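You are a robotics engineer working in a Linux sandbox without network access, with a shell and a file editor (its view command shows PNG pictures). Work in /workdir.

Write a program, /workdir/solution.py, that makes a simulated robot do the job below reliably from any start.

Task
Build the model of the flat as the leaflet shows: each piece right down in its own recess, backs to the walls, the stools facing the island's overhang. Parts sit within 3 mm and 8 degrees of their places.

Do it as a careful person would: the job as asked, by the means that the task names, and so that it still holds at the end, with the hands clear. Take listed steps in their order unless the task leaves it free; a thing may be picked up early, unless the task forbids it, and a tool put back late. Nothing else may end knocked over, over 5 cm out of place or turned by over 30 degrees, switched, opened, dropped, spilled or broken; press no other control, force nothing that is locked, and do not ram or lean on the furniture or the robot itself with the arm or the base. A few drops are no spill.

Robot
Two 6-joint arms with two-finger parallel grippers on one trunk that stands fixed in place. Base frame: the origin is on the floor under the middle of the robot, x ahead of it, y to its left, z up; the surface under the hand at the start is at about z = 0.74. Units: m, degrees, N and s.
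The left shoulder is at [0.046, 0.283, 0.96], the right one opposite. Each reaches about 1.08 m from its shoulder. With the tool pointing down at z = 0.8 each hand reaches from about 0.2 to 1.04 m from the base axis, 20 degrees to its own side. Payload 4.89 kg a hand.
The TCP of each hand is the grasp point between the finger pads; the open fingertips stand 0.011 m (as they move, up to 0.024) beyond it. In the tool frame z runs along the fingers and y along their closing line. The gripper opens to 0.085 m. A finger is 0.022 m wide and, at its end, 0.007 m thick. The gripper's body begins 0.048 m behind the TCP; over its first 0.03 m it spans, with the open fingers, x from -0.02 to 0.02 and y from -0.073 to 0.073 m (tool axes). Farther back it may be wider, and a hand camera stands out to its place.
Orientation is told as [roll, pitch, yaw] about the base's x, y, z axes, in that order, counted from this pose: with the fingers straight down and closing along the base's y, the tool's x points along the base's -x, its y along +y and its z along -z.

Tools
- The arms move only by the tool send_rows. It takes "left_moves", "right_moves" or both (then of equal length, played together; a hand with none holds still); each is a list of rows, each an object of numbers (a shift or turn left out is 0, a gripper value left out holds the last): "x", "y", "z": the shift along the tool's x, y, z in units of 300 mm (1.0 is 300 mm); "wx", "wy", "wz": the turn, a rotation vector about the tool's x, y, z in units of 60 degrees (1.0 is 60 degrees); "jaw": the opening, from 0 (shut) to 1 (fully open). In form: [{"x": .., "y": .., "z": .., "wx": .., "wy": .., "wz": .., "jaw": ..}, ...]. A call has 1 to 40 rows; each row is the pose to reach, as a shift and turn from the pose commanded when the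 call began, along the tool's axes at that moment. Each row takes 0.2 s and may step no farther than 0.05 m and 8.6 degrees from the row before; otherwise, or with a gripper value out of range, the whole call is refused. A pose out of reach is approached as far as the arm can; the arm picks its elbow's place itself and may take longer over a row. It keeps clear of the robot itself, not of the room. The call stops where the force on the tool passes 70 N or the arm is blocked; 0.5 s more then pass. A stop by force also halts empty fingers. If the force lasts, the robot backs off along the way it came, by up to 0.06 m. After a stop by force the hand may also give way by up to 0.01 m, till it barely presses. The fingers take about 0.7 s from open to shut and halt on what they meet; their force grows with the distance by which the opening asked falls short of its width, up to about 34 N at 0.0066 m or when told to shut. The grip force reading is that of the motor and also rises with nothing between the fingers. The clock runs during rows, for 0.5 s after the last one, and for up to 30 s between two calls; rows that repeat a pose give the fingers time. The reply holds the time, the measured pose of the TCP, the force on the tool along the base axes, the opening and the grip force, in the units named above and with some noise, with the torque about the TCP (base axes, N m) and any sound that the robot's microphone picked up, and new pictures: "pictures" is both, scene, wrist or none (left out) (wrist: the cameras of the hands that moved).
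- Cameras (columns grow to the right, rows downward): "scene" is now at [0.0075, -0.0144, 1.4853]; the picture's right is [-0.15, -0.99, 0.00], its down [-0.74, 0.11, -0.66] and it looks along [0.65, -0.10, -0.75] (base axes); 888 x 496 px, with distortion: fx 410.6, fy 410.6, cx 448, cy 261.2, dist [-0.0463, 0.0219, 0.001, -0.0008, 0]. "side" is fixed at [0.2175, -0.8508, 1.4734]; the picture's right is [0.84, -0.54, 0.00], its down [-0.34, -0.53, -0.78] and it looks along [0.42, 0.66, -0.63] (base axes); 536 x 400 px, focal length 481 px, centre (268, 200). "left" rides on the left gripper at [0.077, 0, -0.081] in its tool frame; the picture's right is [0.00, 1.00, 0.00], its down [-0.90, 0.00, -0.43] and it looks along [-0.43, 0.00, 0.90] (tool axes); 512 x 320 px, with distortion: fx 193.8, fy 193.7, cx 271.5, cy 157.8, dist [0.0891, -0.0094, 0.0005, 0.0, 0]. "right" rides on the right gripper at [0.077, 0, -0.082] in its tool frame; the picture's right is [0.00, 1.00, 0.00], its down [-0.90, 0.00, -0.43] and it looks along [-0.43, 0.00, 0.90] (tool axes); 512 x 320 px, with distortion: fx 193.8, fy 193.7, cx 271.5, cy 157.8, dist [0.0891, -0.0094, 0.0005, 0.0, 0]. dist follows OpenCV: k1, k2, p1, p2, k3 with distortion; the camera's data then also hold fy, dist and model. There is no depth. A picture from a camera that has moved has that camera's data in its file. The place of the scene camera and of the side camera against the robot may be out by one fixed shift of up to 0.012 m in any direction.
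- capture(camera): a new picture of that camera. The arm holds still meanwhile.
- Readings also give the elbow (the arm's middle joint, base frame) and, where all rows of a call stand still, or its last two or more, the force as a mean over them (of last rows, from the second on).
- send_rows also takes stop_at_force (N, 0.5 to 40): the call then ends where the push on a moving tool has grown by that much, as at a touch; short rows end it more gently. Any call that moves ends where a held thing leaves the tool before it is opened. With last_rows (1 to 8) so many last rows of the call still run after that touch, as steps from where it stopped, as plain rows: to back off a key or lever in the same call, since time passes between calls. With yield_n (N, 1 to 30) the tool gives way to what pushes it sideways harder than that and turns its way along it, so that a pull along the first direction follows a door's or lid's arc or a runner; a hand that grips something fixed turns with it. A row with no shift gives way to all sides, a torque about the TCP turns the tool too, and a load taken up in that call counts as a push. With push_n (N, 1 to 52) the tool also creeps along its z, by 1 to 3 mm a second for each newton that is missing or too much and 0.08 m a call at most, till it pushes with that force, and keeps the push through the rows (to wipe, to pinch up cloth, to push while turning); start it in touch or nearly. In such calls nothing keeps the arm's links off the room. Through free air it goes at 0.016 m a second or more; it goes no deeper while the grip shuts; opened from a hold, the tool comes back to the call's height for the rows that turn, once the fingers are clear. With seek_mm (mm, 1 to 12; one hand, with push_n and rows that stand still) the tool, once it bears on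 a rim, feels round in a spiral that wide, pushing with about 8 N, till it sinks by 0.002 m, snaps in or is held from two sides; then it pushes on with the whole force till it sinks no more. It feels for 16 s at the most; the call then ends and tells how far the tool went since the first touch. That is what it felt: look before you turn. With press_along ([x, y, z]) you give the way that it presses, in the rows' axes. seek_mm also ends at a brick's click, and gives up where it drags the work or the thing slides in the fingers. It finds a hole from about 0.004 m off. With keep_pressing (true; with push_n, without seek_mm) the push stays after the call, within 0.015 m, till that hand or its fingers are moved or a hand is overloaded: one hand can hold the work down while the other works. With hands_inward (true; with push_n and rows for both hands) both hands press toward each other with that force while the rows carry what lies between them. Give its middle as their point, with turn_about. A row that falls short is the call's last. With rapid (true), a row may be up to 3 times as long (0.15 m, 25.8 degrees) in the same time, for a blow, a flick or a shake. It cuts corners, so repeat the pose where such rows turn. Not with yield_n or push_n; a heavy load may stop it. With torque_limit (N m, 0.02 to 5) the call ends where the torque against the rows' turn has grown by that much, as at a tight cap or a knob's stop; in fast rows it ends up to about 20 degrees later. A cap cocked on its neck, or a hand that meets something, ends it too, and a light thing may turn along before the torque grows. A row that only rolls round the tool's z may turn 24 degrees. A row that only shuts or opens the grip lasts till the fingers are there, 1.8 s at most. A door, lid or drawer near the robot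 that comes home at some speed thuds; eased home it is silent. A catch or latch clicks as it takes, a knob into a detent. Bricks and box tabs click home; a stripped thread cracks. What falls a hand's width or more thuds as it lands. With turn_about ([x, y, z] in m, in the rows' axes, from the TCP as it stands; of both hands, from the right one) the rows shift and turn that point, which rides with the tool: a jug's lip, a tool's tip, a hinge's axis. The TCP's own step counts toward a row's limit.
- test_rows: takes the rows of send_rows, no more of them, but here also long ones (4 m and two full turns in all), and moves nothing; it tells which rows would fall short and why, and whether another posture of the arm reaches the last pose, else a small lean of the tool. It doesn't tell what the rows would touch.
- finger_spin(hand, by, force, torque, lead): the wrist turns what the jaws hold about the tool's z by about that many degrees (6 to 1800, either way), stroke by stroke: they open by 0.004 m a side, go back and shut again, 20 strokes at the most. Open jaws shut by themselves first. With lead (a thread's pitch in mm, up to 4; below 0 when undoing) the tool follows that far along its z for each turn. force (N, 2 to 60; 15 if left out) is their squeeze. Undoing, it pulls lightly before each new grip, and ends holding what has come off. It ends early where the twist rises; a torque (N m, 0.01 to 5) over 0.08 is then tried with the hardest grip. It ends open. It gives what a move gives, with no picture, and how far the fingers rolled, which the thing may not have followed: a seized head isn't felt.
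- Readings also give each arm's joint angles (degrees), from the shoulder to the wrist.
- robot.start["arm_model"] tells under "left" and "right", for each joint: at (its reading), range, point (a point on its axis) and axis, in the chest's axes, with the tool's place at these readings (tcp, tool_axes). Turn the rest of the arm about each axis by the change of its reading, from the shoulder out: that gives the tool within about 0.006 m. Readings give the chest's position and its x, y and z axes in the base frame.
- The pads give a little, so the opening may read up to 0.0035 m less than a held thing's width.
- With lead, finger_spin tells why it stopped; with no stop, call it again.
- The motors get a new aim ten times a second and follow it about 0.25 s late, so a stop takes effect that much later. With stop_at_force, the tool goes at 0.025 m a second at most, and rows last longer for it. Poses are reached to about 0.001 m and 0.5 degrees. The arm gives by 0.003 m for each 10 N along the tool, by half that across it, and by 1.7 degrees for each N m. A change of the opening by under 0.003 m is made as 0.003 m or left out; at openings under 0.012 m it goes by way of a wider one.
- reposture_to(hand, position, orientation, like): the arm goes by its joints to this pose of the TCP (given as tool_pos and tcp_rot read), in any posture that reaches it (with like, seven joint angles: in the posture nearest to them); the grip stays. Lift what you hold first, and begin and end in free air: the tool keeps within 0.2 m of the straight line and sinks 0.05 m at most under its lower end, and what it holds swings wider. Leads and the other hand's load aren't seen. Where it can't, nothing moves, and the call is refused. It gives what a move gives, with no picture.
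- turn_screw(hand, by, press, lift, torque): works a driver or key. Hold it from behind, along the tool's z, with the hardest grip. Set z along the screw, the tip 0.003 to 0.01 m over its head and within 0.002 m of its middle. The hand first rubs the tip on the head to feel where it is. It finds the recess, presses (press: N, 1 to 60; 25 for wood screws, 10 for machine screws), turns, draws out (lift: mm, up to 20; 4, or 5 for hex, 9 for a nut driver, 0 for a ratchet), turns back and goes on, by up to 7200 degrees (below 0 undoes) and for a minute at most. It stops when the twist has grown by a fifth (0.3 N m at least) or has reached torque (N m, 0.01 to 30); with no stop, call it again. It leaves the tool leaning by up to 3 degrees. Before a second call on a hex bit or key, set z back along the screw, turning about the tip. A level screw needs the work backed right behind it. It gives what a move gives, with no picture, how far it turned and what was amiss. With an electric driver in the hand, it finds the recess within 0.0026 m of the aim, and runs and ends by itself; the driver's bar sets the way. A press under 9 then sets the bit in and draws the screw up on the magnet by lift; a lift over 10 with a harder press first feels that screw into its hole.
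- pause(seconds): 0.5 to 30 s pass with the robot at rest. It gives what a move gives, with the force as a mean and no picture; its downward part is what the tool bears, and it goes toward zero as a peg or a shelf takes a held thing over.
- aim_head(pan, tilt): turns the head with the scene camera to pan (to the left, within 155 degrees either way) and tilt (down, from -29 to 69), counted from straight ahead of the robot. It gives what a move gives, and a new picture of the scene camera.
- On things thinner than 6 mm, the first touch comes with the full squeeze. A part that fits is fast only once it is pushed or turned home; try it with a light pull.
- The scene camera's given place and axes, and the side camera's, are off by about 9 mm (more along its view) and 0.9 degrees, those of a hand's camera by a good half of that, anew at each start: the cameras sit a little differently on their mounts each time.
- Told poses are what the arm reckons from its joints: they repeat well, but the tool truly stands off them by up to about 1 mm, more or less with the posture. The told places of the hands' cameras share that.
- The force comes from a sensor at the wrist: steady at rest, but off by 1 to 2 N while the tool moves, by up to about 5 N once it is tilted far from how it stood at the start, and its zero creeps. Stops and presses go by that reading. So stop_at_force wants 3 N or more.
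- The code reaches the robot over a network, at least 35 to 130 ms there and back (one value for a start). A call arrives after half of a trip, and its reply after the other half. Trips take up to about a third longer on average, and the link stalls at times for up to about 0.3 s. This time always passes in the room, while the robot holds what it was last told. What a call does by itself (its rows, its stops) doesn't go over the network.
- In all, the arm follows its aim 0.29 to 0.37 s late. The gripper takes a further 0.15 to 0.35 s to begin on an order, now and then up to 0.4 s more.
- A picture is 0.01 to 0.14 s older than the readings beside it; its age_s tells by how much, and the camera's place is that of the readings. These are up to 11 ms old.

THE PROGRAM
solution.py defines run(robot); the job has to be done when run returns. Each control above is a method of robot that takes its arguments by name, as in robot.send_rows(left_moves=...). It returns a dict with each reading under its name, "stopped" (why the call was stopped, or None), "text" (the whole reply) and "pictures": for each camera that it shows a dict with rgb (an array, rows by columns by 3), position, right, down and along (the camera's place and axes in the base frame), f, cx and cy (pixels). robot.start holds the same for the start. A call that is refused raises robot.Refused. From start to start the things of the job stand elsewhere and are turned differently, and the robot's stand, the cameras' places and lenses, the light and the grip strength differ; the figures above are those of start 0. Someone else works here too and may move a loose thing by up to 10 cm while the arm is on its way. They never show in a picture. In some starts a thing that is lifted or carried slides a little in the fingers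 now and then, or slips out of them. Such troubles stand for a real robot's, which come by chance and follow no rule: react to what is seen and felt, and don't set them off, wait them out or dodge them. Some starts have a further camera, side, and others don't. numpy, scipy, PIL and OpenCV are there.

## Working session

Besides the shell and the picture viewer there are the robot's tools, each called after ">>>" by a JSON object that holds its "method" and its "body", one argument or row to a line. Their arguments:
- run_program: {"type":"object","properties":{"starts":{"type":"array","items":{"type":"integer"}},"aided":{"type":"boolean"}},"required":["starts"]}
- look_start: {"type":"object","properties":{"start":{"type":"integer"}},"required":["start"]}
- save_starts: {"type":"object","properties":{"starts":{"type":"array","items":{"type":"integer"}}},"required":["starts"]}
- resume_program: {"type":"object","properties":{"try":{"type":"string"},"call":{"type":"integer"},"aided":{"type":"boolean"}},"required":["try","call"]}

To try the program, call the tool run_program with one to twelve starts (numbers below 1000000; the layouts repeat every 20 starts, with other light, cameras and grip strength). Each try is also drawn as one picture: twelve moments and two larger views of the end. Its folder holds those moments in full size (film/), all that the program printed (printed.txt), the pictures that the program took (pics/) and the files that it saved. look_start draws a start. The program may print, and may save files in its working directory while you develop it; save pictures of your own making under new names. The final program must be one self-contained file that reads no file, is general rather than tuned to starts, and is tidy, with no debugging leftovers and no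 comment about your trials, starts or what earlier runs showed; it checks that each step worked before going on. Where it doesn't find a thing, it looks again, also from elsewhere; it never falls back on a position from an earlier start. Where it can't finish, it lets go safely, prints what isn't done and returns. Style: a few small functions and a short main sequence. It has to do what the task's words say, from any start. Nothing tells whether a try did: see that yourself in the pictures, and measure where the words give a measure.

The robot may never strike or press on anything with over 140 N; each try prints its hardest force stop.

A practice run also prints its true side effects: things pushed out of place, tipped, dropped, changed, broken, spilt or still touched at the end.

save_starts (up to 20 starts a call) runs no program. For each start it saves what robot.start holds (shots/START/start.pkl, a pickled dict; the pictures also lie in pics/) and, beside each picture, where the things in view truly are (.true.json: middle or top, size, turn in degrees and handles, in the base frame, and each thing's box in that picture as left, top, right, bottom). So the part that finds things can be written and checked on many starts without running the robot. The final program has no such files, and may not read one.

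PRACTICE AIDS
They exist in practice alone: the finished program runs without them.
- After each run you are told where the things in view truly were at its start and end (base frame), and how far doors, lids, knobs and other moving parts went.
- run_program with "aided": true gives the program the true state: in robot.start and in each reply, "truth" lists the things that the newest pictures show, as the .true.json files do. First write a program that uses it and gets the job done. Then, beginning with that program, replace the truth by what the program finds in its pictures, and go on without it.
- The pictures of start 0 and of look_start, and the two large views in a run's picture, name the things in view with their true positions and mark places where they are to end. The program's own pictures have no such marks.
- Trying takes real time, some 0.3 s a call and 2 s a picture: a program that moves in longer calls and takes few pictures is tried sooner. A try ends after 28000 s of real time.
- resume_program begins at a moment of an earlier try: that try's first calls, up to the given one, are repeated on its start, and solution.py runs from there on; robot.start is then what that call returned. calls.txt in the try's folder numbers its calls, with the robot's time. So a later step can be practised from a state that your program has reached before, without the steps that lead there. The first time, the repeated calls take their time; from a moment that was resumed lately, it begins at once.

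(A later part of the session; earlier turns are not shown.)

View /workdir/view/scenes0.png

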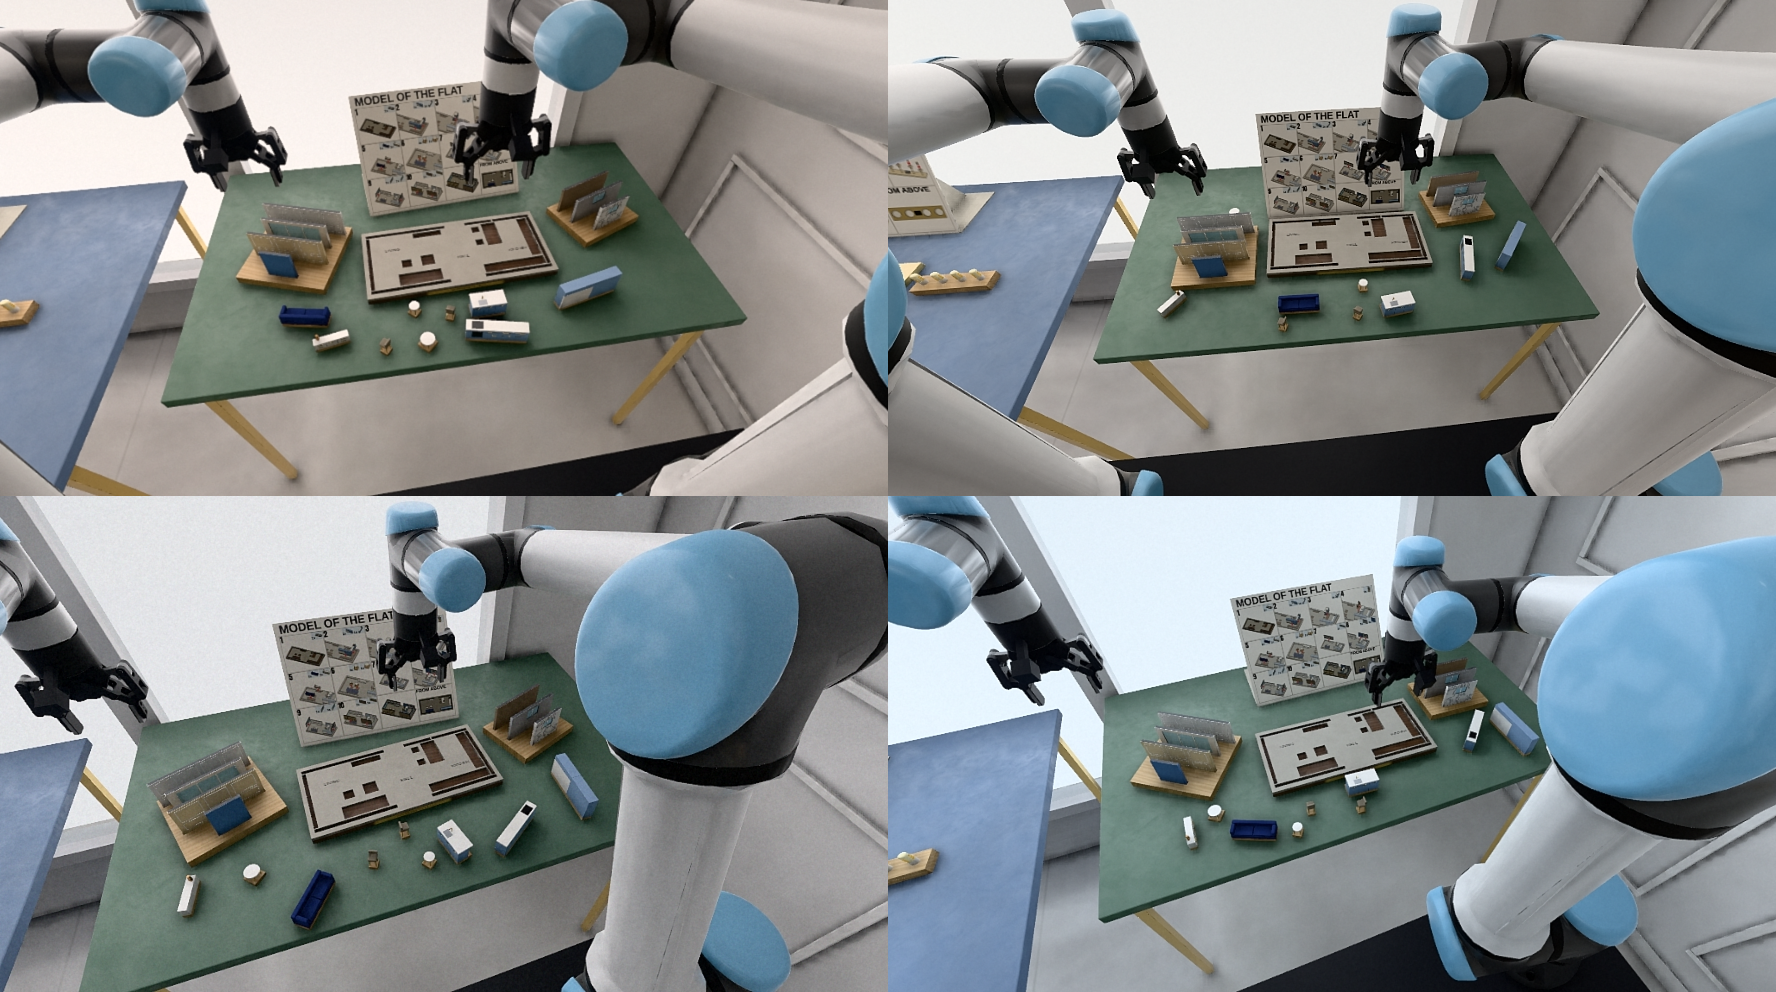

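```bash
cd /workdir; python3 -c "
import pickle,cv2,numpy as np
ims=[pickle.load(open(f'shots/{s}/start.pkl','rb'))['pictures']['scene']['rgb'] for s in range(4,20)]
ims=[cv2.resize(i[60:460,60:800],(500,270),interpolation=cv2.INTER_AREA) for i in ims]
m=np.vstack([np.hstack(ims[4*k:4*k+4]) for k in range(4)])
cv2.imwrite(f'view/scenesall.png',m[...,::-1])
"
python3 -c "
import json,pickle
for s in range(20):
    st=pickle.load(open(f'shots/{s}/start.pkl','rb'))
    th={}
    for c in ['scene','side','left','right']:
        try: d=json.load(open(f'shots/{s}/pics/000_{c}.true.json'))
        except: continue
        for t in d['things']: th[(t['name'],tuple(t['centre']))]=t
    print('==',s,len(th),st['chest position'][2], ' '.join(f\"{t['name'].replace('model','').replace(' ','')[:5]}({t['centre'][0]:.2f},{t['centre'][1]:.2f},{t['yaw']:.0f})\" for k,t in sorted(th.items()) if s>7 and t['name'][:4] not in('blue','crea','marb','pane')), set(t['foot_top_z'][0] for t in th.values()))
"
```

```text
== 0 16 0.9599  {0.74, 0.752}
== 1 16 0.9601  {0.74, 0.752}
== 2 16 0.9599  {0.74, 0.752}
== 3 16 0.9599  {0.74, 0.752}
== 4 16 0.9601  {0.74, 0.752}
== 5 16 0.9599  {0.74, 0.752}
== 6 16 0.9601  {0.74, 0.752}
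== 7 16 0.96  {0.74, 0.752}
== 8 16 0.96 large(0.41,-0.03,-69) balco(0.71,0.14,-85) base(0.61,-0.25,-90) fridg(0.47,-0.64,-135) hobun(0.46,-0.50,-178) islan(0.43,-0.36,-97) sofa(0.49,0.09,-22) stool(0.43,-0.21,-84) stool(0.46,-0.14,-128) tvuni(0.53,0.21,97) windo(0.74,-0.61,-112) small(0.39,-0.24,-105) {0.74, 0.752}
== 9 16 0.9598 large(0.75,0.12,-111) balco(0.58,0.20,-89) base(0.55,-0.15,-88) fridg(0.38,-0.45,20) hobun(0.37,-0.58,-73) islan(0.37,-0.10,60) sofa(0.35,0.12,68) stool(0.40,-0.03,-6) stool(0.42,0.12,-146) tvuni(0.48,0.35,-22) windo(0.62,-0.50,-93) small(0.39,-0.31,26) {0.74, 0.752}
== 10 16 0.9599 large(0.46,0.21,91) balco(0.78,0.21,-81) base(0.67,-0.16,-93) fridg(0.55,-0.57,77) hobun(0.44,-0.40,-80) islan(0.46,-0.16,-143) sofa(0.48,0.14,27) stool(0.49,0.04,-146) stool(0.52,-0.05,-28) tvuni(0.60,0.14,-108) windo(0.70,-0.51,-75) small(0.50,-0.26,129) {0.74, 0.752}
== 11 16 0.9601 large(0.79,-0.03,-153) balco(0.66,0.09,-90) base(0.62,-0.29,-91) fridg(0.47,-0.60,-58) hobun(0.42,-0.47,-170) islan(0.46,-0.37,-72) sofa(0.41,-0.11,43) stool(0.46,-0.27,52) stool(0.46,-0.20,-55) tvuni(0.49,0.00,106) windo(0.67,-0.68,-127) small(0.38,-0.28,-148) {0.74, 0.752}
== 12 16 0.96 large(0.33,-0.23,120) balco(0.71,0.21,-97) base(0.56,-0.16,-89) fridg(0.33,-0.42,-75) hobun(0.45,-0.48,123) islan(0.36,-0.09,-115) sofa(0.40,0.21,93) stool(0.37,-0.18,170) stool(0.42,0.02,16) tvuni(0.41,0.35,57) windo(0.59,-0.54,-91) small(0.41,0.07,171) {0.74, 0.752}
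== 13 16 0.9599 large(0.40,0.17,-174) balco(0.65,0.29,-86) base(0.56,-0.09,-90) fridg(0.42,-0.44,-92) hobun(0.34,-0.24,109) islan(0.36,-0.08,99) sofa(0.34,0.31,-53) stool(0.42,-0.04,-73) stool(0.42,-0.14,-118) tvuni(0.46,0.33,31) windo(0.62,-0.43,-80) small(0.39,0.01,-87) {0.74, 0.752}
== 14 16 0.9599 large(0.40,-0.02,33) balco(0.65,0.23,-102) base(0.57,-0.15,-91) fridg(0.39,-0.41,175) hobun(0.40,-0.29,-70) islan(0.38,-0.17,-12) sofa(0.38,0.19,29) stool(0.33,-0.08,27) stool(0.40,-0.09,121) tvuni(0.42,0.37,-170) windo(0.57,-0.51,-84) small(0.41,0.26,-174) {0.74, 0.752}
== 15 16 0.96 large(0.52,0.11,-1) balco(0.73,0.18,-104) base(0.66,-0.20,-86) fridg(0.53,-0.57,-131) hobun(0.46,-0.40,-171) islan(0.45,-0.30,-64) sofa(0.51,0.23,-109) stool(0.49,-0.11,-33) stool(0.52,-0.23,12) tvuni(0.45,0.07,92) windo(0.71,-0.56,-114) small(0.44,-0.11,168) {0.74, 0.752}
== 16 16 0.9601 large(0.34,0.24,-156) balco(0.57,0.28,-96) base(0.55,-0.09,-93) fridg(0.71,-0.39,-141) hobun(0.35,-0.45,63) islan(0.30,-0.11,-48) sofa(0.40,0.42,-88) stool(0.39,-0.07,62) stool(0.39,0.05,-140) tvuni(0.36,0.31,172) windo(0.54,-0.47,-89) small(0.41,0.21,-61) {0.74, 0.752}
== 17 16 0.9599 large(0.50,0.03,11) balco(0.76,0.27,-103) base(0.69,-0.09,-89) fridg(0.50,-0.23,137) hobun(0.46,-0.48,91) islan(0.48,-0.12,-8) sofa(0.53,0.18,126) stool(0.44,-0.06,81) stool(0.54,0.08,-8) tvuni(0.52,0.32,-96) windo(0.60,-0.45,-68) small(0.45,0.30,-177) {0.74, 0.752}
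== 18 16 0.9601 large(0.50,0.36,-43) balco(0.71,0.21,-91) base(0.62,-0.14,-91) fridg(0.50,-0.61,-95) hobun(0.45,-0.47,-176) islan(0.41,-0.16,12) sofa(0.50,0.14,-10) stool(0.43,0.01,70) stool(0.48,-0.15,-56) tvuni(0.44,0.07,-17) windo(0.75,-0.50,-121) small(0.47,-0.22,-57) {0.74, 0.752}
== 19 16 0.96 large(0.40,-0.04,4) balco(0.68,0.23,-92) base(0.56,-0.14,-87) fridg(0.35,-0.39,-97) hobun(0.35,-0.55,-81) islan(0.38,-0.24,-37) sofa(0.47,0.15,14) stool(0.34,-0.06,145) stool(0.35,0.06,46) tvuni(0.35,0.25,141) windo(0.68,-0.51,-81) small(0.33,-0.15,-97) {0.74, 0.752}
```

View /workdir/view/scenesall.png

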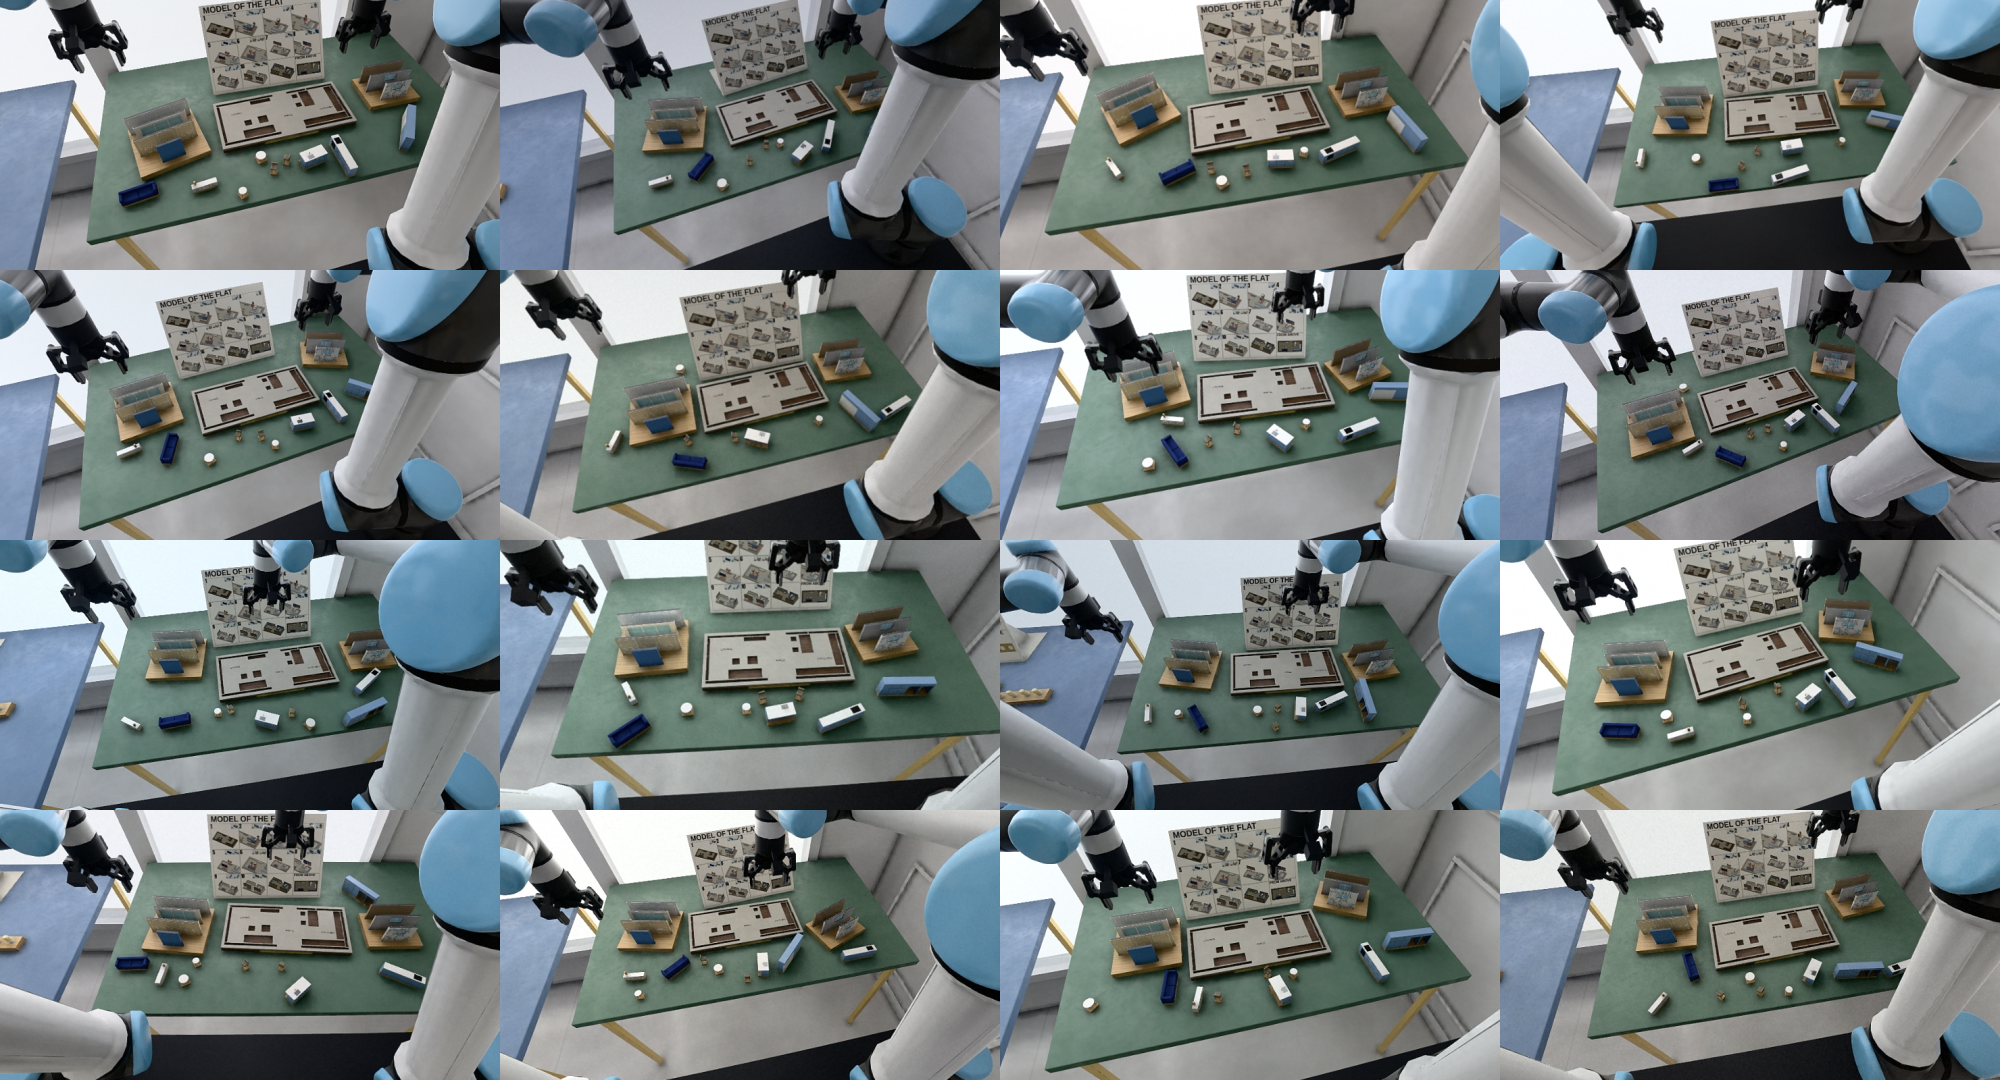

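>>> {"method": "look_start", "body": {
  "start": 13
}}

```text
time: 0.0
left_tool_pos: [0.4857, 0.3602, 1.0492]
left_tcp_rot: [0.0, 0.0, 0.1]
left_ft_force: [0.0, 0.0, 0.0]
left_torque: [0.0, 0.0, 0.0]
left_gripper_width: 0.0851
left_grip_force: 0.0
left_joint angles: [-10.2, -10.0, 0.0, 112.8, 102.8, 90.0, -10.1]
left_elbow: [-0.0109, 0.4002, 1.3791]
right_tool_pos: [0.5452, -0.1299, 1.052]
right_tcp_rot: [0.0, 0.0, 0.0]
right_ft_force: [0.0, 0.0, 0.0]
right_torque: [0.0, 0.0, 0.0]
right_gripper_width: 0.0851
right_grip_force: 0.0
right_joint angles: [17.2, 9.1, 0.0, 93.6, 102.6, 90.0, 17.2]
right_elbow: [0.122, -0.3941, 1.38]
chest position: [-0.0002, -0.0001, 0.9599]
chest axes: [[1.0, 0.0, 0.0], [0.0, 1.0, 0.0], [0.0, 0.0, 1.0]]
head pan, tilt: [-3.1, 55.2]
pictures: runs/002_start13/pics/000_scene.png, runs/002_start13/pics/000_right.png, runs/002_start13/pics/000_left.png, runs/002_start13/pics/000_side.png
```

View /workdir/runs/002_start13/pics/000_scene.png

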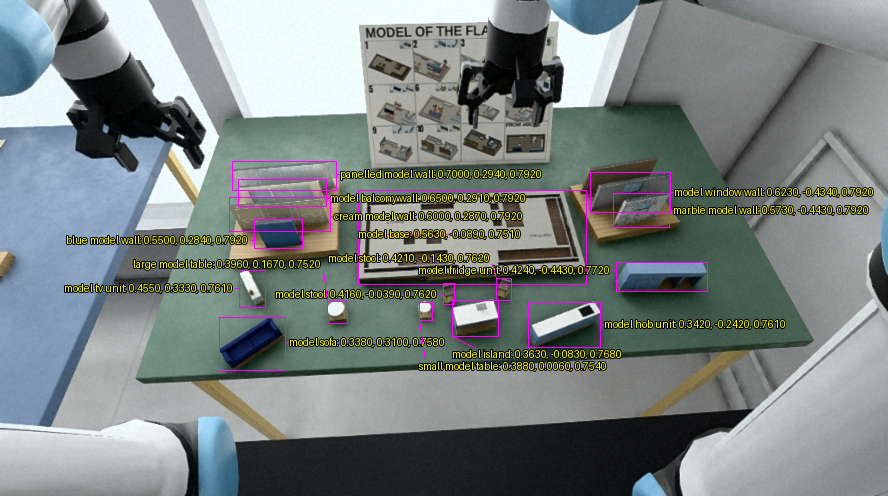

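```bash
cd /workdir; mkdir -p dev; cat > dev/geo.py <<'EOF'
import numpy as np, cv2, pickle, json
def K(p): return np.array([[p['f'],0,p['cx']],[0,p.get('fy',p['f']),p['cy']],[0,0,1.]])
def D(p): return np.array(p.get('dist',np.zeros(5)),float)
def Rc(p): return np.array([p['right'],p['down'],p['along']],float).T
def ray(p,uv):
    n=cv2.undistortPointsIter(np.array(uv,float).reshape(-1,1,2),K(p),D(p),None,None,(3,50,1e-9)).reshape(-1,2)
    d=np.c_[n,np.ones(len(n))]@Rc(p).T
    return d/np.linalg.norm(d,axis=1,keepdims=True)
def proj(p,X):
    X=(np.array(X,float).reshape(-1,3)-p['position'])@Rc(p)
    return cv2.projectPoints(X,np.zeros(3),np.zeros(3),K(p),D(p))[0].reshape(-1,2)
def tri(obs):
    A=np.zeros((3,3));b=np.zeros(3)
    for p,uv in obs:
        d=ray(p,uv)[0];M=np.eye(3)-np.outer(d,d);A+=M;b+=M@p['position']
    return np.linalg.solve(A,b)
def onz(p,uv,z):
    d=ray(p,uv);return p['position']+d*((z-p['position'][2])/d[:,2:3])
def start(s): return pickle.load(open(f'/workdir/shots/{s}/start.pkl','rb'))
EOF
cd dev; python3 -c "
from geo import *
s=start(0)['pictures']
print(tri([(s['scene'],(349,97)),(s['side'],(330,50))]))
print(tri([(s['scene'],(520,195)),(s['side'],(418,243))]))
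print(onz(s['scene'],[(368,217),(520,195)],0.74))
print(onz(s['scene'],[(163,402),(746,320),(612,141),(215,176)],0.74))
cv2.imwrite('../view/a.png',cv2.resize(s['side']['rgb'][...,::-1],None,fx=3,fy=3,interpolation=cv2.INTER_CUBIC))
"
```

```text
[0.99688227 0.0784298  0.9988026 ]
[ 0.92044867 -0.37047507  0.70726943]
[[ 0.8447799   0.07287711  0.74      ]
 [ 0.87163779 -0.35421784  0.74      ]]
[[ 0.38928227  0.46982835  0.74      ]
 [ 0.3875925  -0.73333198  0.74      ]
 [ 1.09745842 -0.73262263  0.74      ]
 [ 1.10172975  0.52594074  0.74      ]]
```

View /workdir/view/a.png

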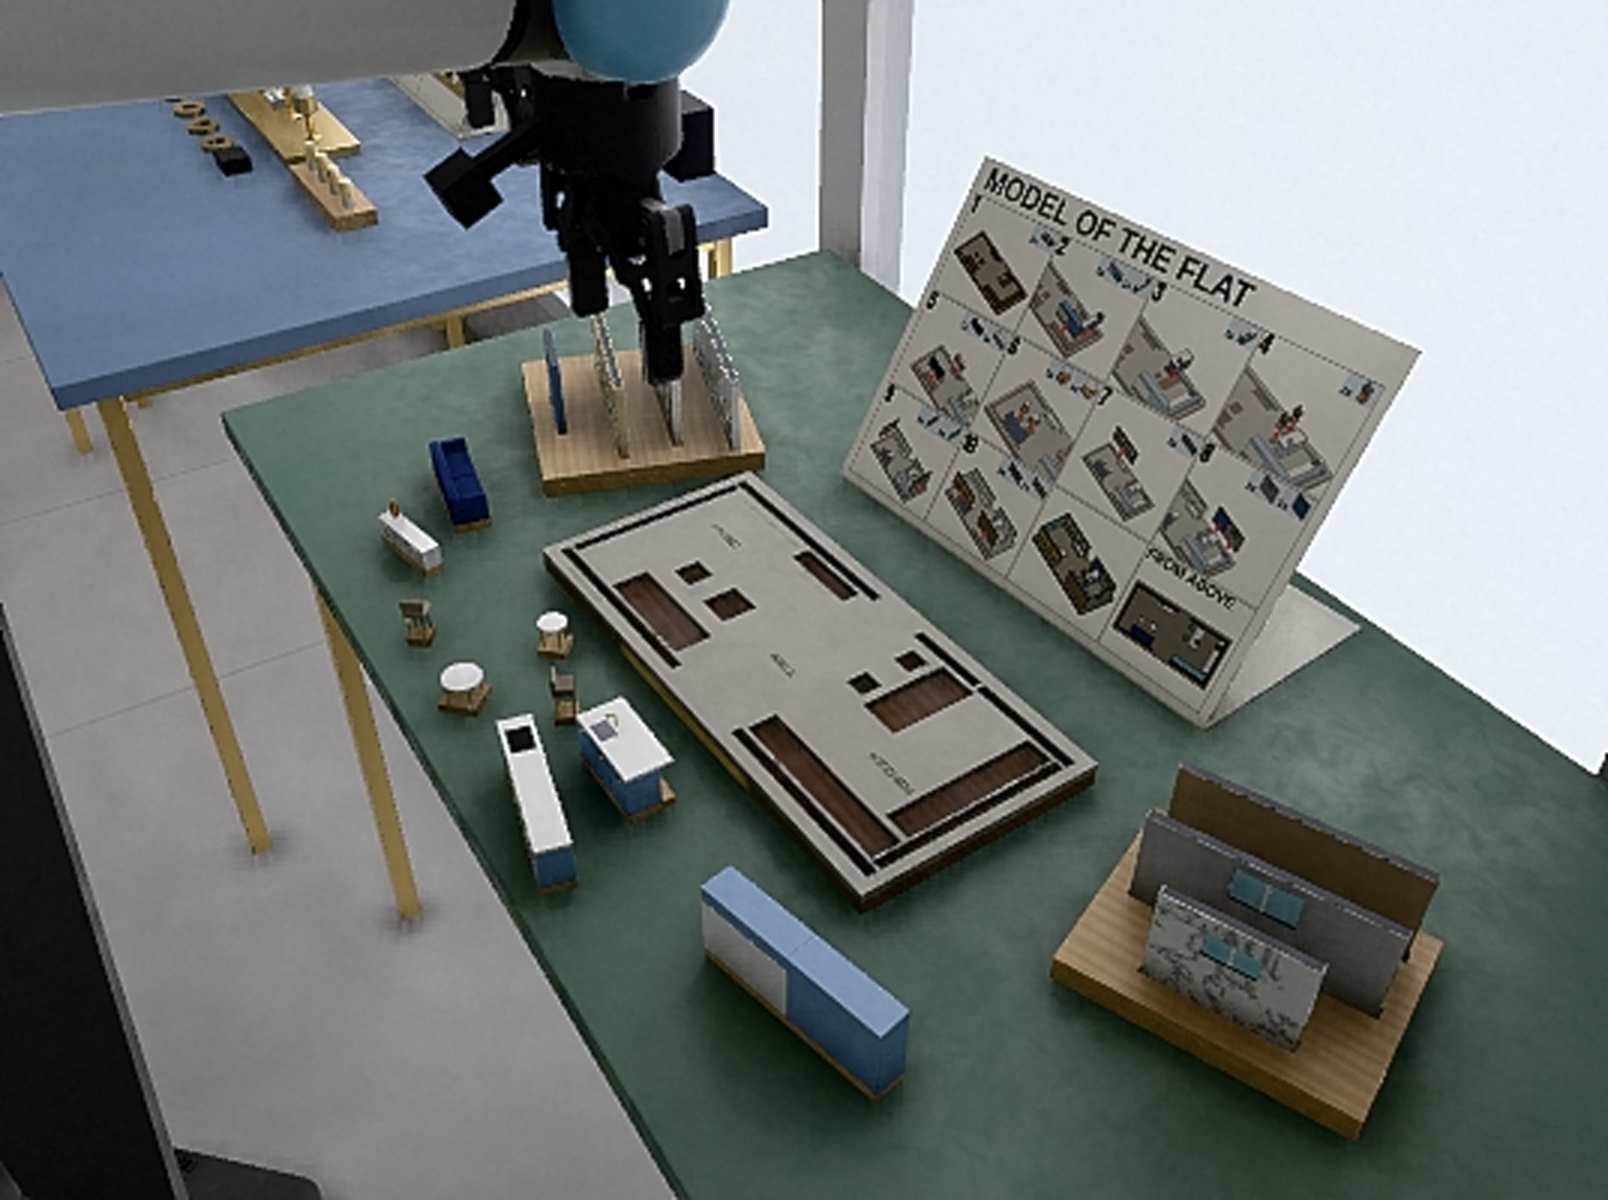

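```bash
cd /workdir; cat > dev/explore_lib.py <<'EOF'
import numpy as np, cv2, pickle, time
from scipy.spatial.transform import Rotation as Rot
R0=np.diag([-1.,1,-1])
def rot(r=0,p=0,y=0): return Rot.from_euler('xyz',[r,p,y],degrees=True).as_matrix()@R0
class Rig:
    def __init__(s,robot): s.r=robot; s.last=robot.start; s.log=[]
    def pose(s,h): return np.array(s.last[h+'_tool_pos']),rot(*s.last[h+'_tcp_rot'])
    def go(s,h,pos,R,jaw=None,step=0.04,**kw):
        p0,Ra=s.pose(h)
        d=Ra.T@(np.array(pos)-p0); w=Rot.from_matrix(Ra.T@R).as_rotvec(degrees=True)
        n=int(max(1,np.ceil(np.linalg.norm(d)/step),np.ceil(np.linalg.norm(w)/8)))
        rows=[]
        for i in range(1,n+1):
            a=d*i/n/0.3;b=w*i/n/60
            r=dict(x=a[0],y=a[1],z=a[2],wx=b[0],wy=b[1],wz=b[2])
            if jaw is not None: r['jaw']=jaw
            rows.append({k:float(v) for k,v in r.items()})
        s.last=s.r.send_rows(**{h+'_moves':rows},**kw)
        p,Rn=s.pose(h)
        print(h,'go',np.round(pos,4),'err',np.round((p-pos)*1000,1),np.round(Rot.from_matrix(Rn@R.T).as_rotvec(degrees=True),2),s.last['stopped'],'t',s.last['time'])
        return s.last
    def snap(s,cam,tag):
        s.last=s.r.capture(camera=cam)
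        d={k:v for k,v in s.last.items()}
        s.log.append((tag,cam,d))
        return d['pictures'][cam]
    def save(s,name): pickle.dump(s.log,open(name,'wb'))
EOF
cat dev/explore_lib.py > solution.py; cat >> solution.py <<'EOF'
def run(robot):
    g=Rig(robot)
    g.go('left',[0.5,0.45,1.05],rot())
    print(g.last['text'])
    bl=np.array([0.845,0.073,0.74]);br=np.array([0.872,-0.354,0.74])
    up=np.array([0.47,0.03,0.88]);n=np.array([-0.88,-0.05,0.47])
    R=rot(0,-36.5,3)
    for j,v in enumerate([0.235,0.145,0.055]):
        for i,u in enumerate([0.125,0.375,0.625,0.875][::1 if j%2==0 else -1]):
            c=bl+(br-bl)*u+up*v+n*0.155
            g.go('right',c-R@np.array([0.077,0,-0.081]),R)
            g.snap('right',f'leaf{j}_{u}')
    print(g.last['text'])
    g.go('right',[0.65,-0.15,1.0],rot())
    g.snap('right','base')
    g.save('leaf.pkl')
EOF
```

```text
(no output)
```

>>> {"method": "run_program", "body": {
  "starts": [0],
  "aided": true
}}

```text
start 0: the program crashed; ended at 7 s after 3 calls; force stops 0; side effects: none; picture: runs/003_start0/film.png
truly, at the start (base frame, m): model base middle [0.665, -0.151, 0.751], turned -87.0 degrees; model hob unit middle [0.433, -0.194, 0.761], turned -102.0 degrees; model fridge unit middle [0.503, -0.416, 0.772], turned 103.0 degrees; model island middle [0.502, -0.19, 0.768], turned -89.0 degrees; model stool middle [0.494, -0.108, 0.762], turned 66.0 degrees; model stool middle [0.435, 0.032, 0.762], turned 142.0 degrees; model tv unit middle [0.467, 0.14, 0.761], turned -79.0 degrees; model sofa middle [0.533, 0.196, 0.758], turned 79.0 degrees; large model table middle [0.437, -0.053, 0.752], turned 134.0 degrees; small model table middle [0.518, -0.034, 0.754],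 turned -132.0 degrees; model balcony wall middle [0.749, 0.221, 0.792], turned -108.0 degrees; model window wall middle [0.752, -0.534, 0.792], turned -67.0 degrees; panelled model wall middle [0.797, 0.205, 0.792], turned -108.0 degrees; blue model wall middle [0.654, 0.252, 0.792], turned -108.0 degrees; marble model wall middle [0.706, -0.553, 0.792], turned -67.0 degrees; cream model wall middle [0.702, 0.236, 0.792], turned -108.0 degrees
truly, at the end (base frame, m): model base middle [0.665, -0.151, 0.751], turned -87.0 degrees; model hob unit middle [0.433, -0.194, 0.761], turned -102.0 degrees; model fridge unit middle [0.503, -0.416, 0.772], turned 103.0 degrees; model island middle [0.502, -0.19, 0.768], turned -89.0 degrees; model stool middle [0.494, -0.108, 0.762], turned 66.0 degrees; model stool middle [0.435, 0.032, 0.762], turned 142.0 degrees; model tv unit middle [0.467, 0.14, 0.761], turned -79.0 degrees; model sofa middle [0.533, 0.196, 0.758], turned 79.0 degrees; large model table middle [0.437, -0.053, 0.752], turned 134.0 degrees; small model table middle [0.518, -0.034, 0.754], turned -132.0 degrees; model balcony wall middle [0.749, 0.221, 0.792], turned -108.0 degrees; model window wall middle [0.752, -0.534, 0.792], turned -67.0 degrees; panelled model wall middle [0.797, 0.205, 0.792], turned -108.0 degrees; blue model wall middle [0.654, 0.252, 0.792], turned -108.0 degrees; marble model wall middle [0.706, -0.553, 0.792], turned -67.0 degrees; cream model wall middle [0.702, 0.236, 0.792], turned -108.0 degrees
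left go [0.5  0.45 1.05] err [-0.5  0.1 -0.1] [-0.2  0.   0. ] None t 2.3
time: 2.3
left_tool_pos: [0.4995, 0.4501, 1.0499]
left_tcp_rot: [-0.2, 0.0, 0.0]
left_ft_force: [0.4, -0.2, -0.1]
left_torque: [0.04, 0.04, -0.01]
left_gripper_width: 0.0853
left_grip_force: 0.1
left_joint angles: [-21.7, -8.4, 0.0, 111.4, 103.0, 89.8, -21.7]
left_elbow: [0.0051, 0.3909, 1.38]
right_tool_pos: [0.5284, -0.1869, 1.0868]
right_tcp_rot: [0.0, 0.0, 0.0]
right_ft_force: [-0.1, 0.0, 0.1]
right_torque: [-0.01, -0.02, 0.0]
right_gripper_width: 0.0853
right_grip_force: 0.0
right_joint angles: [11.6, 2.4, 0.0, 95.8, 98.2, 90.0, 11.6]
right_elbow: [0.0761, -0.41, 1.385]
left joints allow a turn about the tool's z of: [150.0, -190.0]
chest position: [0.0001, -0.0001, 0.9599]
chest axes: [[1.0, 0.0001, 0.0], [-0.0001, 1.0, 0.0], [0.0, 0.0, 1.0]]
head pan, tilt: [-8.8, 48.6]
right go [0.9324 0.0247 1.0003] err [-0.1 -0.1  0.8] [-0.  -0.  -0.1] None t 6.4
Traceback (most recent call last):
  File "solution.py", line 38, in run
    g.go('right',c-R@np.array([0.077,0,-0.081]),R)
    ~~~~^^^^^^^^^^^^^^^^^^^^^^^^^^^^^^^^^^^^^^^^^^
  File "solution.py", line 9, in go
    p0,Ra=s.pose(h)
          ~~~~~~^^^
  File "solution.py", line 7, in pose
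    def pose(s,h): return np.array(s.last[h+'_tool_pos']),rot(*s.last[h+'_tcp_rot'])
                                   ~~~~~~^^^^^^^^^^^^^^^
KeyError: 'right_tool_pos'
```

```bash
cd /workdir; python3 - <<'EOF'
for f in ['dev/explore_lib.py','solution.py']:
    s=open(f).read()
    s=s.replace("""        s.last=s.r.capture(camera=cam)
        d={k:v for k,v in s.last.items()}
""","""        d=dict(s.last); c=s.r.capture(camera=cam); d.update(c)
        if not s.log: print({k:v for k,v in c.items() if k!='pictures'})
""")
    open(f,'w').write(s)
EOF
```

```text
(no output)
```

>>> {"method": "run_program", "body": {
  "starts": [0]
}}

```text
start 0: the program ran to its end; ended at 24 s after 27 calls; force stops 0; side effects: none; picture: runs/004_start0/film.png
truly, at the start (base frame, m): model base middle [0.665, -0.151, 0.751], turned -87.0 degrees; model hob unit middle [0.433, -0.194, 0.761], turned -102.0 degrees; model fridge unit middle [0.503, -0.416, 0.772], turned 103.0 degrees; model island middle [0.502, -0.19, 0.768], turned -89.0 degrees; model stool middle [0.494, -0.108, 0.762], turned 66.0 degrees; model stool middle [0.435, 0.032, 0.762], turned 142.0 degrees; model tv unit middle [0.467, 0.14, 0.761], turned -79.0 degrees; model sofa middle [0.533, 0.196, 0.758], turned 79.0 degrees; large model table middle [0.437, -0.053, 0.752], turned 134.0 degrees; small model table middle [0.518, -0.034, 0.754], turned -132.0 degrees; model balcony wall middle [0.749, 0.221, 0.792], turned -108.0 degrees; model window wall middle [0.752, -0.534, 0.792], turned -67.0 degrees; panelled model wall middle [0.797, 0.205, 0.792], turned -108.0 degrees; blue model wall middle [0.654, 0.252, 0.792], turned -108.0 degrees; marble model wall middle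 [0.706, -0.553, 0.792], turned -67.0 degrees; cream model wall middle [0.702, 0.236, 0.792], turned -108.0 degrees
truly, at the end (base frame, m): model base middle [0.665, -0.151, 0.751], turned -87.0 degrees; model hob unit middle [0.433, -0.194, 0.761], turned -102.0 degrees; model fridge unit middle [0.503, -0.416, 0.772], turned 103.0 degrees; model island middle [0.502, -0.19, 0.768], turned -89.0 degrees; model stool middle [0.494, -0.108, 0.762], turned 66.0 degrees; model stool middle [0.435, 0.032, 0.762], turned 142.0 degrees; model tv unit middle [0.467, 0.14, 0.761], turned -79.0 degrees; model sofa middle [0.533, 0.196, 0.758], turned 79.0 degrees; large model table middle [0.437, -0.053, 0.752], turned 134.0 degrees; small model table middle [0.518, -0.034, 0.754], turned -132.0 degrees; model balcony wall middle [0.749, 0.221, 0.792], turned -108.0 degrees; model window wall middle [0.752, -0.534, 0.792], turned -67.0 degrees; panelled model wall middle [0.797, 0.205, 0.792], turned -108.0 degrees; blue model wall middle [0.654, 0.252, 0.792], turned -108.0 degrees; marble model wall middle [0.706, -0.553, 0.792], turned -67.0 degrees; cream model wall middle [0.702, 0.236, 0.792], turned -108.0 degrees
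]
left_elbow: [0.004, 0.3903, 1.3802]
right_tool_pos: [0.5283, -0.187, 1.0868]
right_tcp_rot: [0.0, 0.0, 0.0]
right_ft_force: [0.0, -0.1, 0.1]
right_torque: [0.03, 0.0, 0.01]
right_gripper_width: 0.0853
right_grip_force: 0.0
right_joint angles: [11.6, 2.4, 0.0, 95.8, 98.2, 90.0, 11.6]
right_elbow: [0.0761, -0.41, 1.385]
left joints allow a turn about the tool's z of: [150.0, -190.0]
chest position: [0.0001, -0.0, 0.9599]
chest axes: [[1.0, 0.0001, 0.0], [-0.0001, 1.0, -0.0001], [0.0, 0.0001, 1.0]]
head pan, tilt: [-8.8, 48.6]
right go [0.9324 0.0247 1.0003] err [-0.9  0.1 -0.3] [-0.25  0.19  0.02] None t 5.3
{'stopped': None, 'text': 'taken', 'taken': ''}
right go [ 0.9391 -0.0821  1.0003] err [ 0.5 -0.6  0.4] [ 0.33 -0.18  0.04] None t 6.9
right go [ 0.9459 -0.1888  1.0003] err [ 0.5 -0.3 -0.6] [ 0.09 -0.1   0.06] None t 8.4
right go [ 0.9526 -0.2956  1.0003] err [-0.7  0.9  1.2] [-0.07 -0.1   0.14] None t 9.8
right go [ 0.9103 -0.2983  0.9211] err [-0.2  0.4  0.1] [-0.09  0.1  -0.36] None t 11.3
right go [ 0.9036 -0.1915  0.9211] err [-0.3 -0.7 -0.5] [-0.09  0.2   0.24] None t 12.8
right go [ 0.8968 -0.0848  0.9211] err [0.9 0.2 0.3] [-0.07 -0.2  -0.16] None t 14.2
right go [0.8901 0.022  0.9211] err [-0.7  0.1  0.3] [ 0.01 -0.1  -0.2 ] None t 15.7
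right go [0.8478 0.0193 0.8419] err [-0.4  0.   0.3] [ 0.23  0.21 -0.02] None t 17.1
right go [ 0.8545 -0.0875  0.8419] err [ 0.9 -0.   0.4] [ 0.17 -0.19  0.42] None t 18.6
right go [ 0.8613 -0.1942  0.8419] err [-0.3  0.1 -0.3] [-0.34  0.28  0.06] None t 20.1
right go [ 0.868  -0.301   0.8419] err [-0.4 -1.   0.6] [ 0.08  0.1  -0.04] None t 21.6
time: 21.6
left_tool_pos: [0.4999, 0.4494, 1.05]
left_tcp_rot: [-0.1, 0.0, 0.0]
left_ft_force: [-0.1, -0.2, -0.1]
left_torque: [0.01, 0.01, -0.02]
left_gripper_width: 0.0853
left_grip_force: 0.2
left_joint angles: [-21.6, -8.4, 0.0, 111.4, 103.0, 89.9, -21.6]
left_elbow: [0.005, 0.391, 1.3799]
right_tool_pos: [0.8676, -0.302, 0.8425]
right_tcp_rot: [0.1, -36.4, 2.9]
right_ft_force: [-0.2, 1.5, 1.4]
right_torque: [-0.17, 0.15, -0.16]
right_gripper_width: 0.0853
right_grip_force: 0.0
right_joint angles: [-2.0, 45.7, 0.0, 89.7, 171.6, 87.0, -3.9]
right_elbow: [0.364, -0.424, 1.2568]
right joints allow a turn about the tool's z of: [170.0, -170.0]
chest position: [0.0001, -0.0002, 0.9599]
chest axes: [[1.0, -0.0001, 0.0], [0.0001, 1.0, 0.0001], [0.0, -0.0001, 1.0]]
head pan, tilt: [-8.8, 48.6]
right go [ 0.65 -0.15  1.  ] err [-0.1  1.8 -0.8] [-0.  -0.3 -0.2] None t 24.0
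```

```bash
cd /workdir; ls runs/004_start0 runs/004_start0/pics | head -60; cat runs/004_start0/calls.txt | cut -c1-150 | head -5; cd dev; python3 -c "
from geo import *
L=pickle.load(open('../runs/004_start0/leaf.pkl','rb'))
order=[0,1,2,3,7,6,5,4,8,9,10,11]
cells=[cv2.resize(L[i][2]['pictures']['right']['rgb'][70:250,171:371,::-1],None,fx=4,fy=4,interpolation=cv2.INTER_CUBIC) for i in order]
for g in range(3):
    c=cells[4*g:4*g+4]
    cv2.imwrite(f'../view/leaf{g}.png',np.vstack([np.hstack(c[:2]),np.hstack(c[2:])]))
"
```

```text
runs/004_start0:
calls.txt
film
film.png
leaf.pkl
pics
printed.txt
solution.py

runs/004_start0/pics:
000_left.json
000_left.png
000_right.json
000_right.png
000_scene.json
000_scene.png
000_side.json
000_side.png
004_right.json
004_right.png
006_right.json
006_right.png
008_right.json
008_right.png
010_right.json
010_right.png
013_right.json
013_right.png
015_right.json
015_right.png
017_right.json
017_right.png
019_right.json
019_right.png
022_right.json
022_right.png
024_right.json
024_right.png
026_right.json
026_right.png
028_right.json
028_right.png
031_right.json
031_right.png
1 2.2 s send_rows
2 5.3 s send_rows
3 5.5 s capture
4 6.9 s send_rows
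5 7.0 s capture
```

View /workdir/view/leaf0.png

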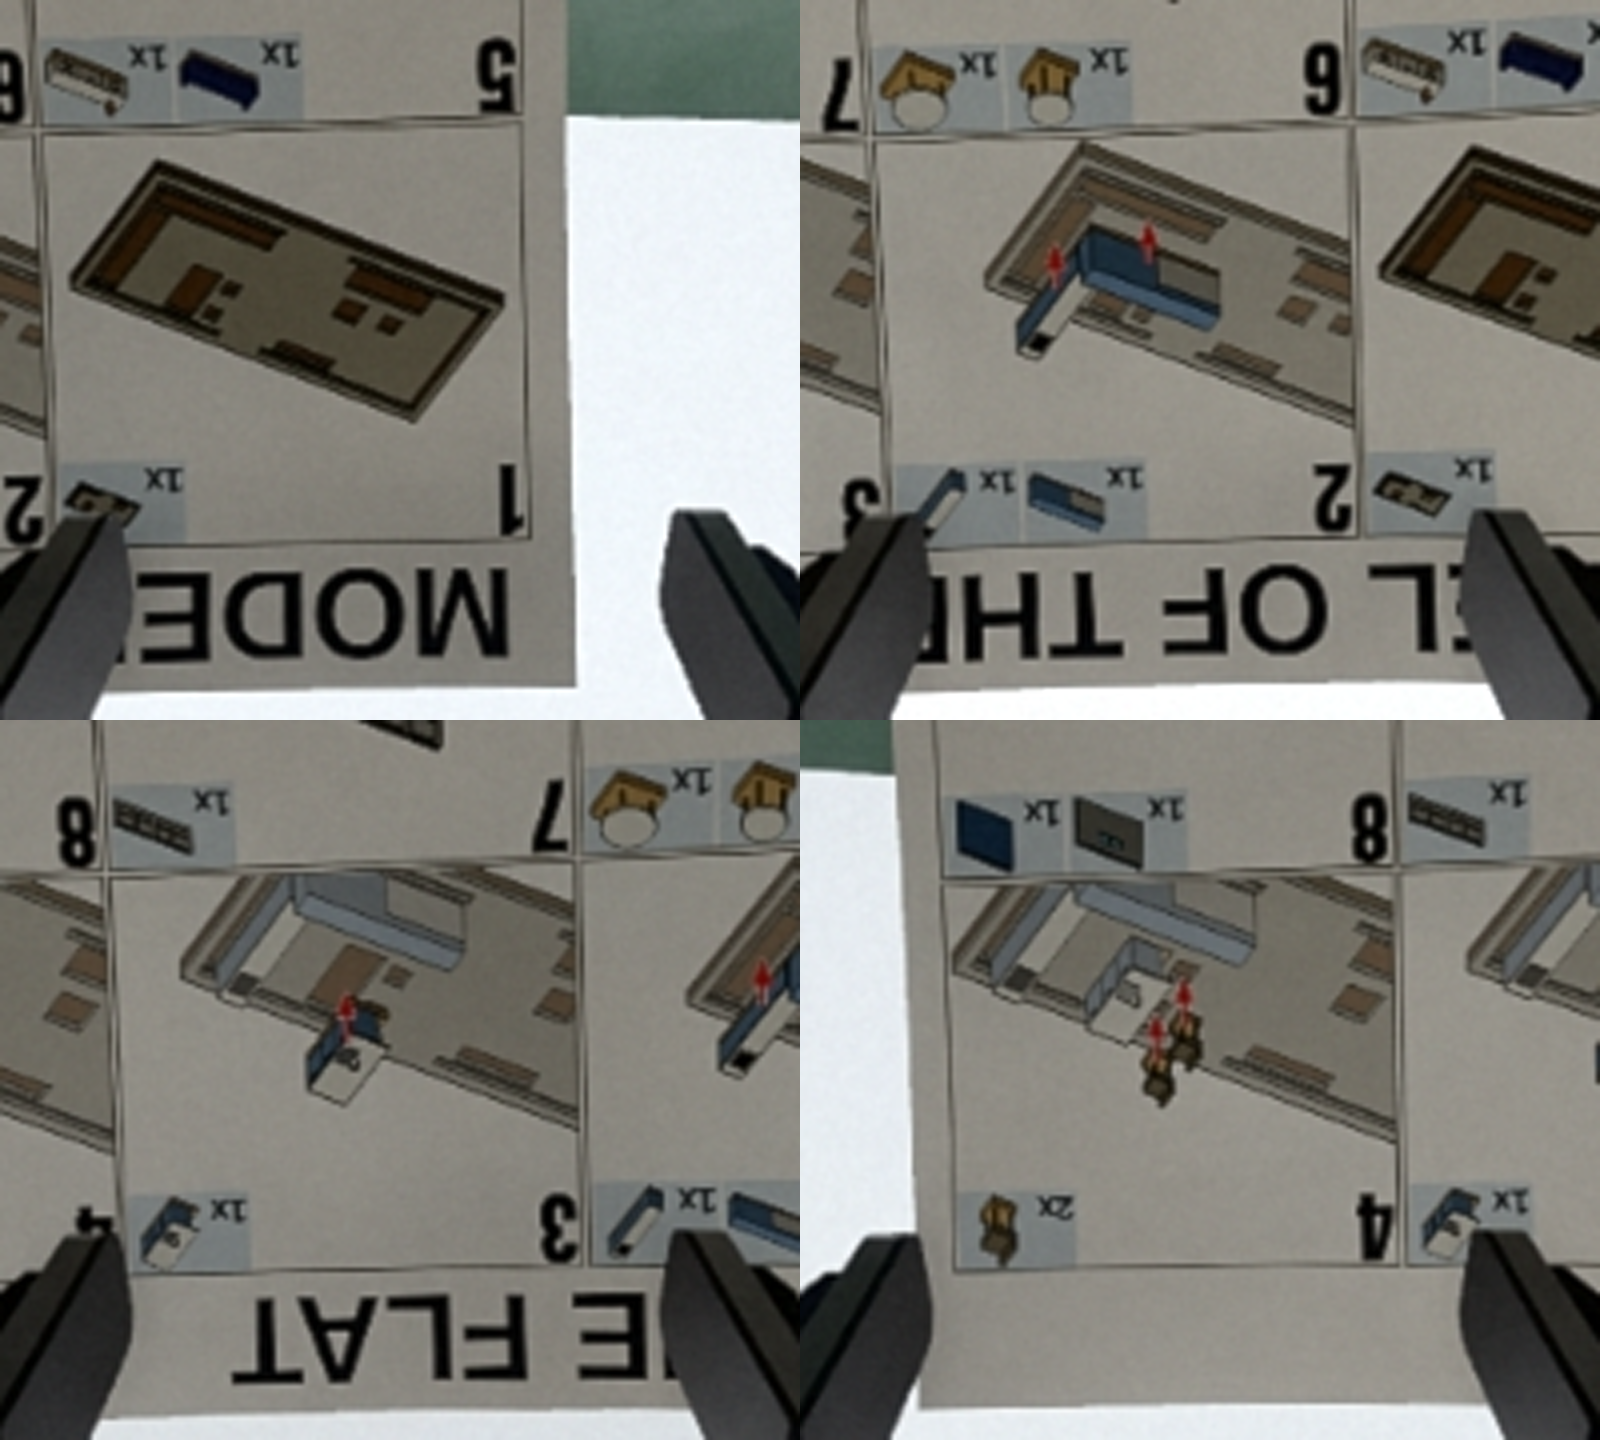

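```bash
cd /workdir/dev; python3 -c "
from geo import *
L=pickle.load(open('../runs/004_start0/leaf.pkl','rb'))
order=[0,1,2,3,7,6,5,4,8,9,10,11]
cells=[cv2.resize(np.clip(L[i][2]['pictures']['right']['rgb'][85:225,185:335,::-1][::-1,::-1]*1.6,0,255).astype('uint8'),None,fx=5,fy=5,interpolation=cv2.INTER_CUBIC) for i in order]
for g in range(3):
    c=cells[4*g:4*g+4]
    cv2.imwrite(f'../view/leaf{g}.png',np.vstack([np.hstack(c[:2]),np.hstack(c[2:])]))
"
```

```text
(no output)
```

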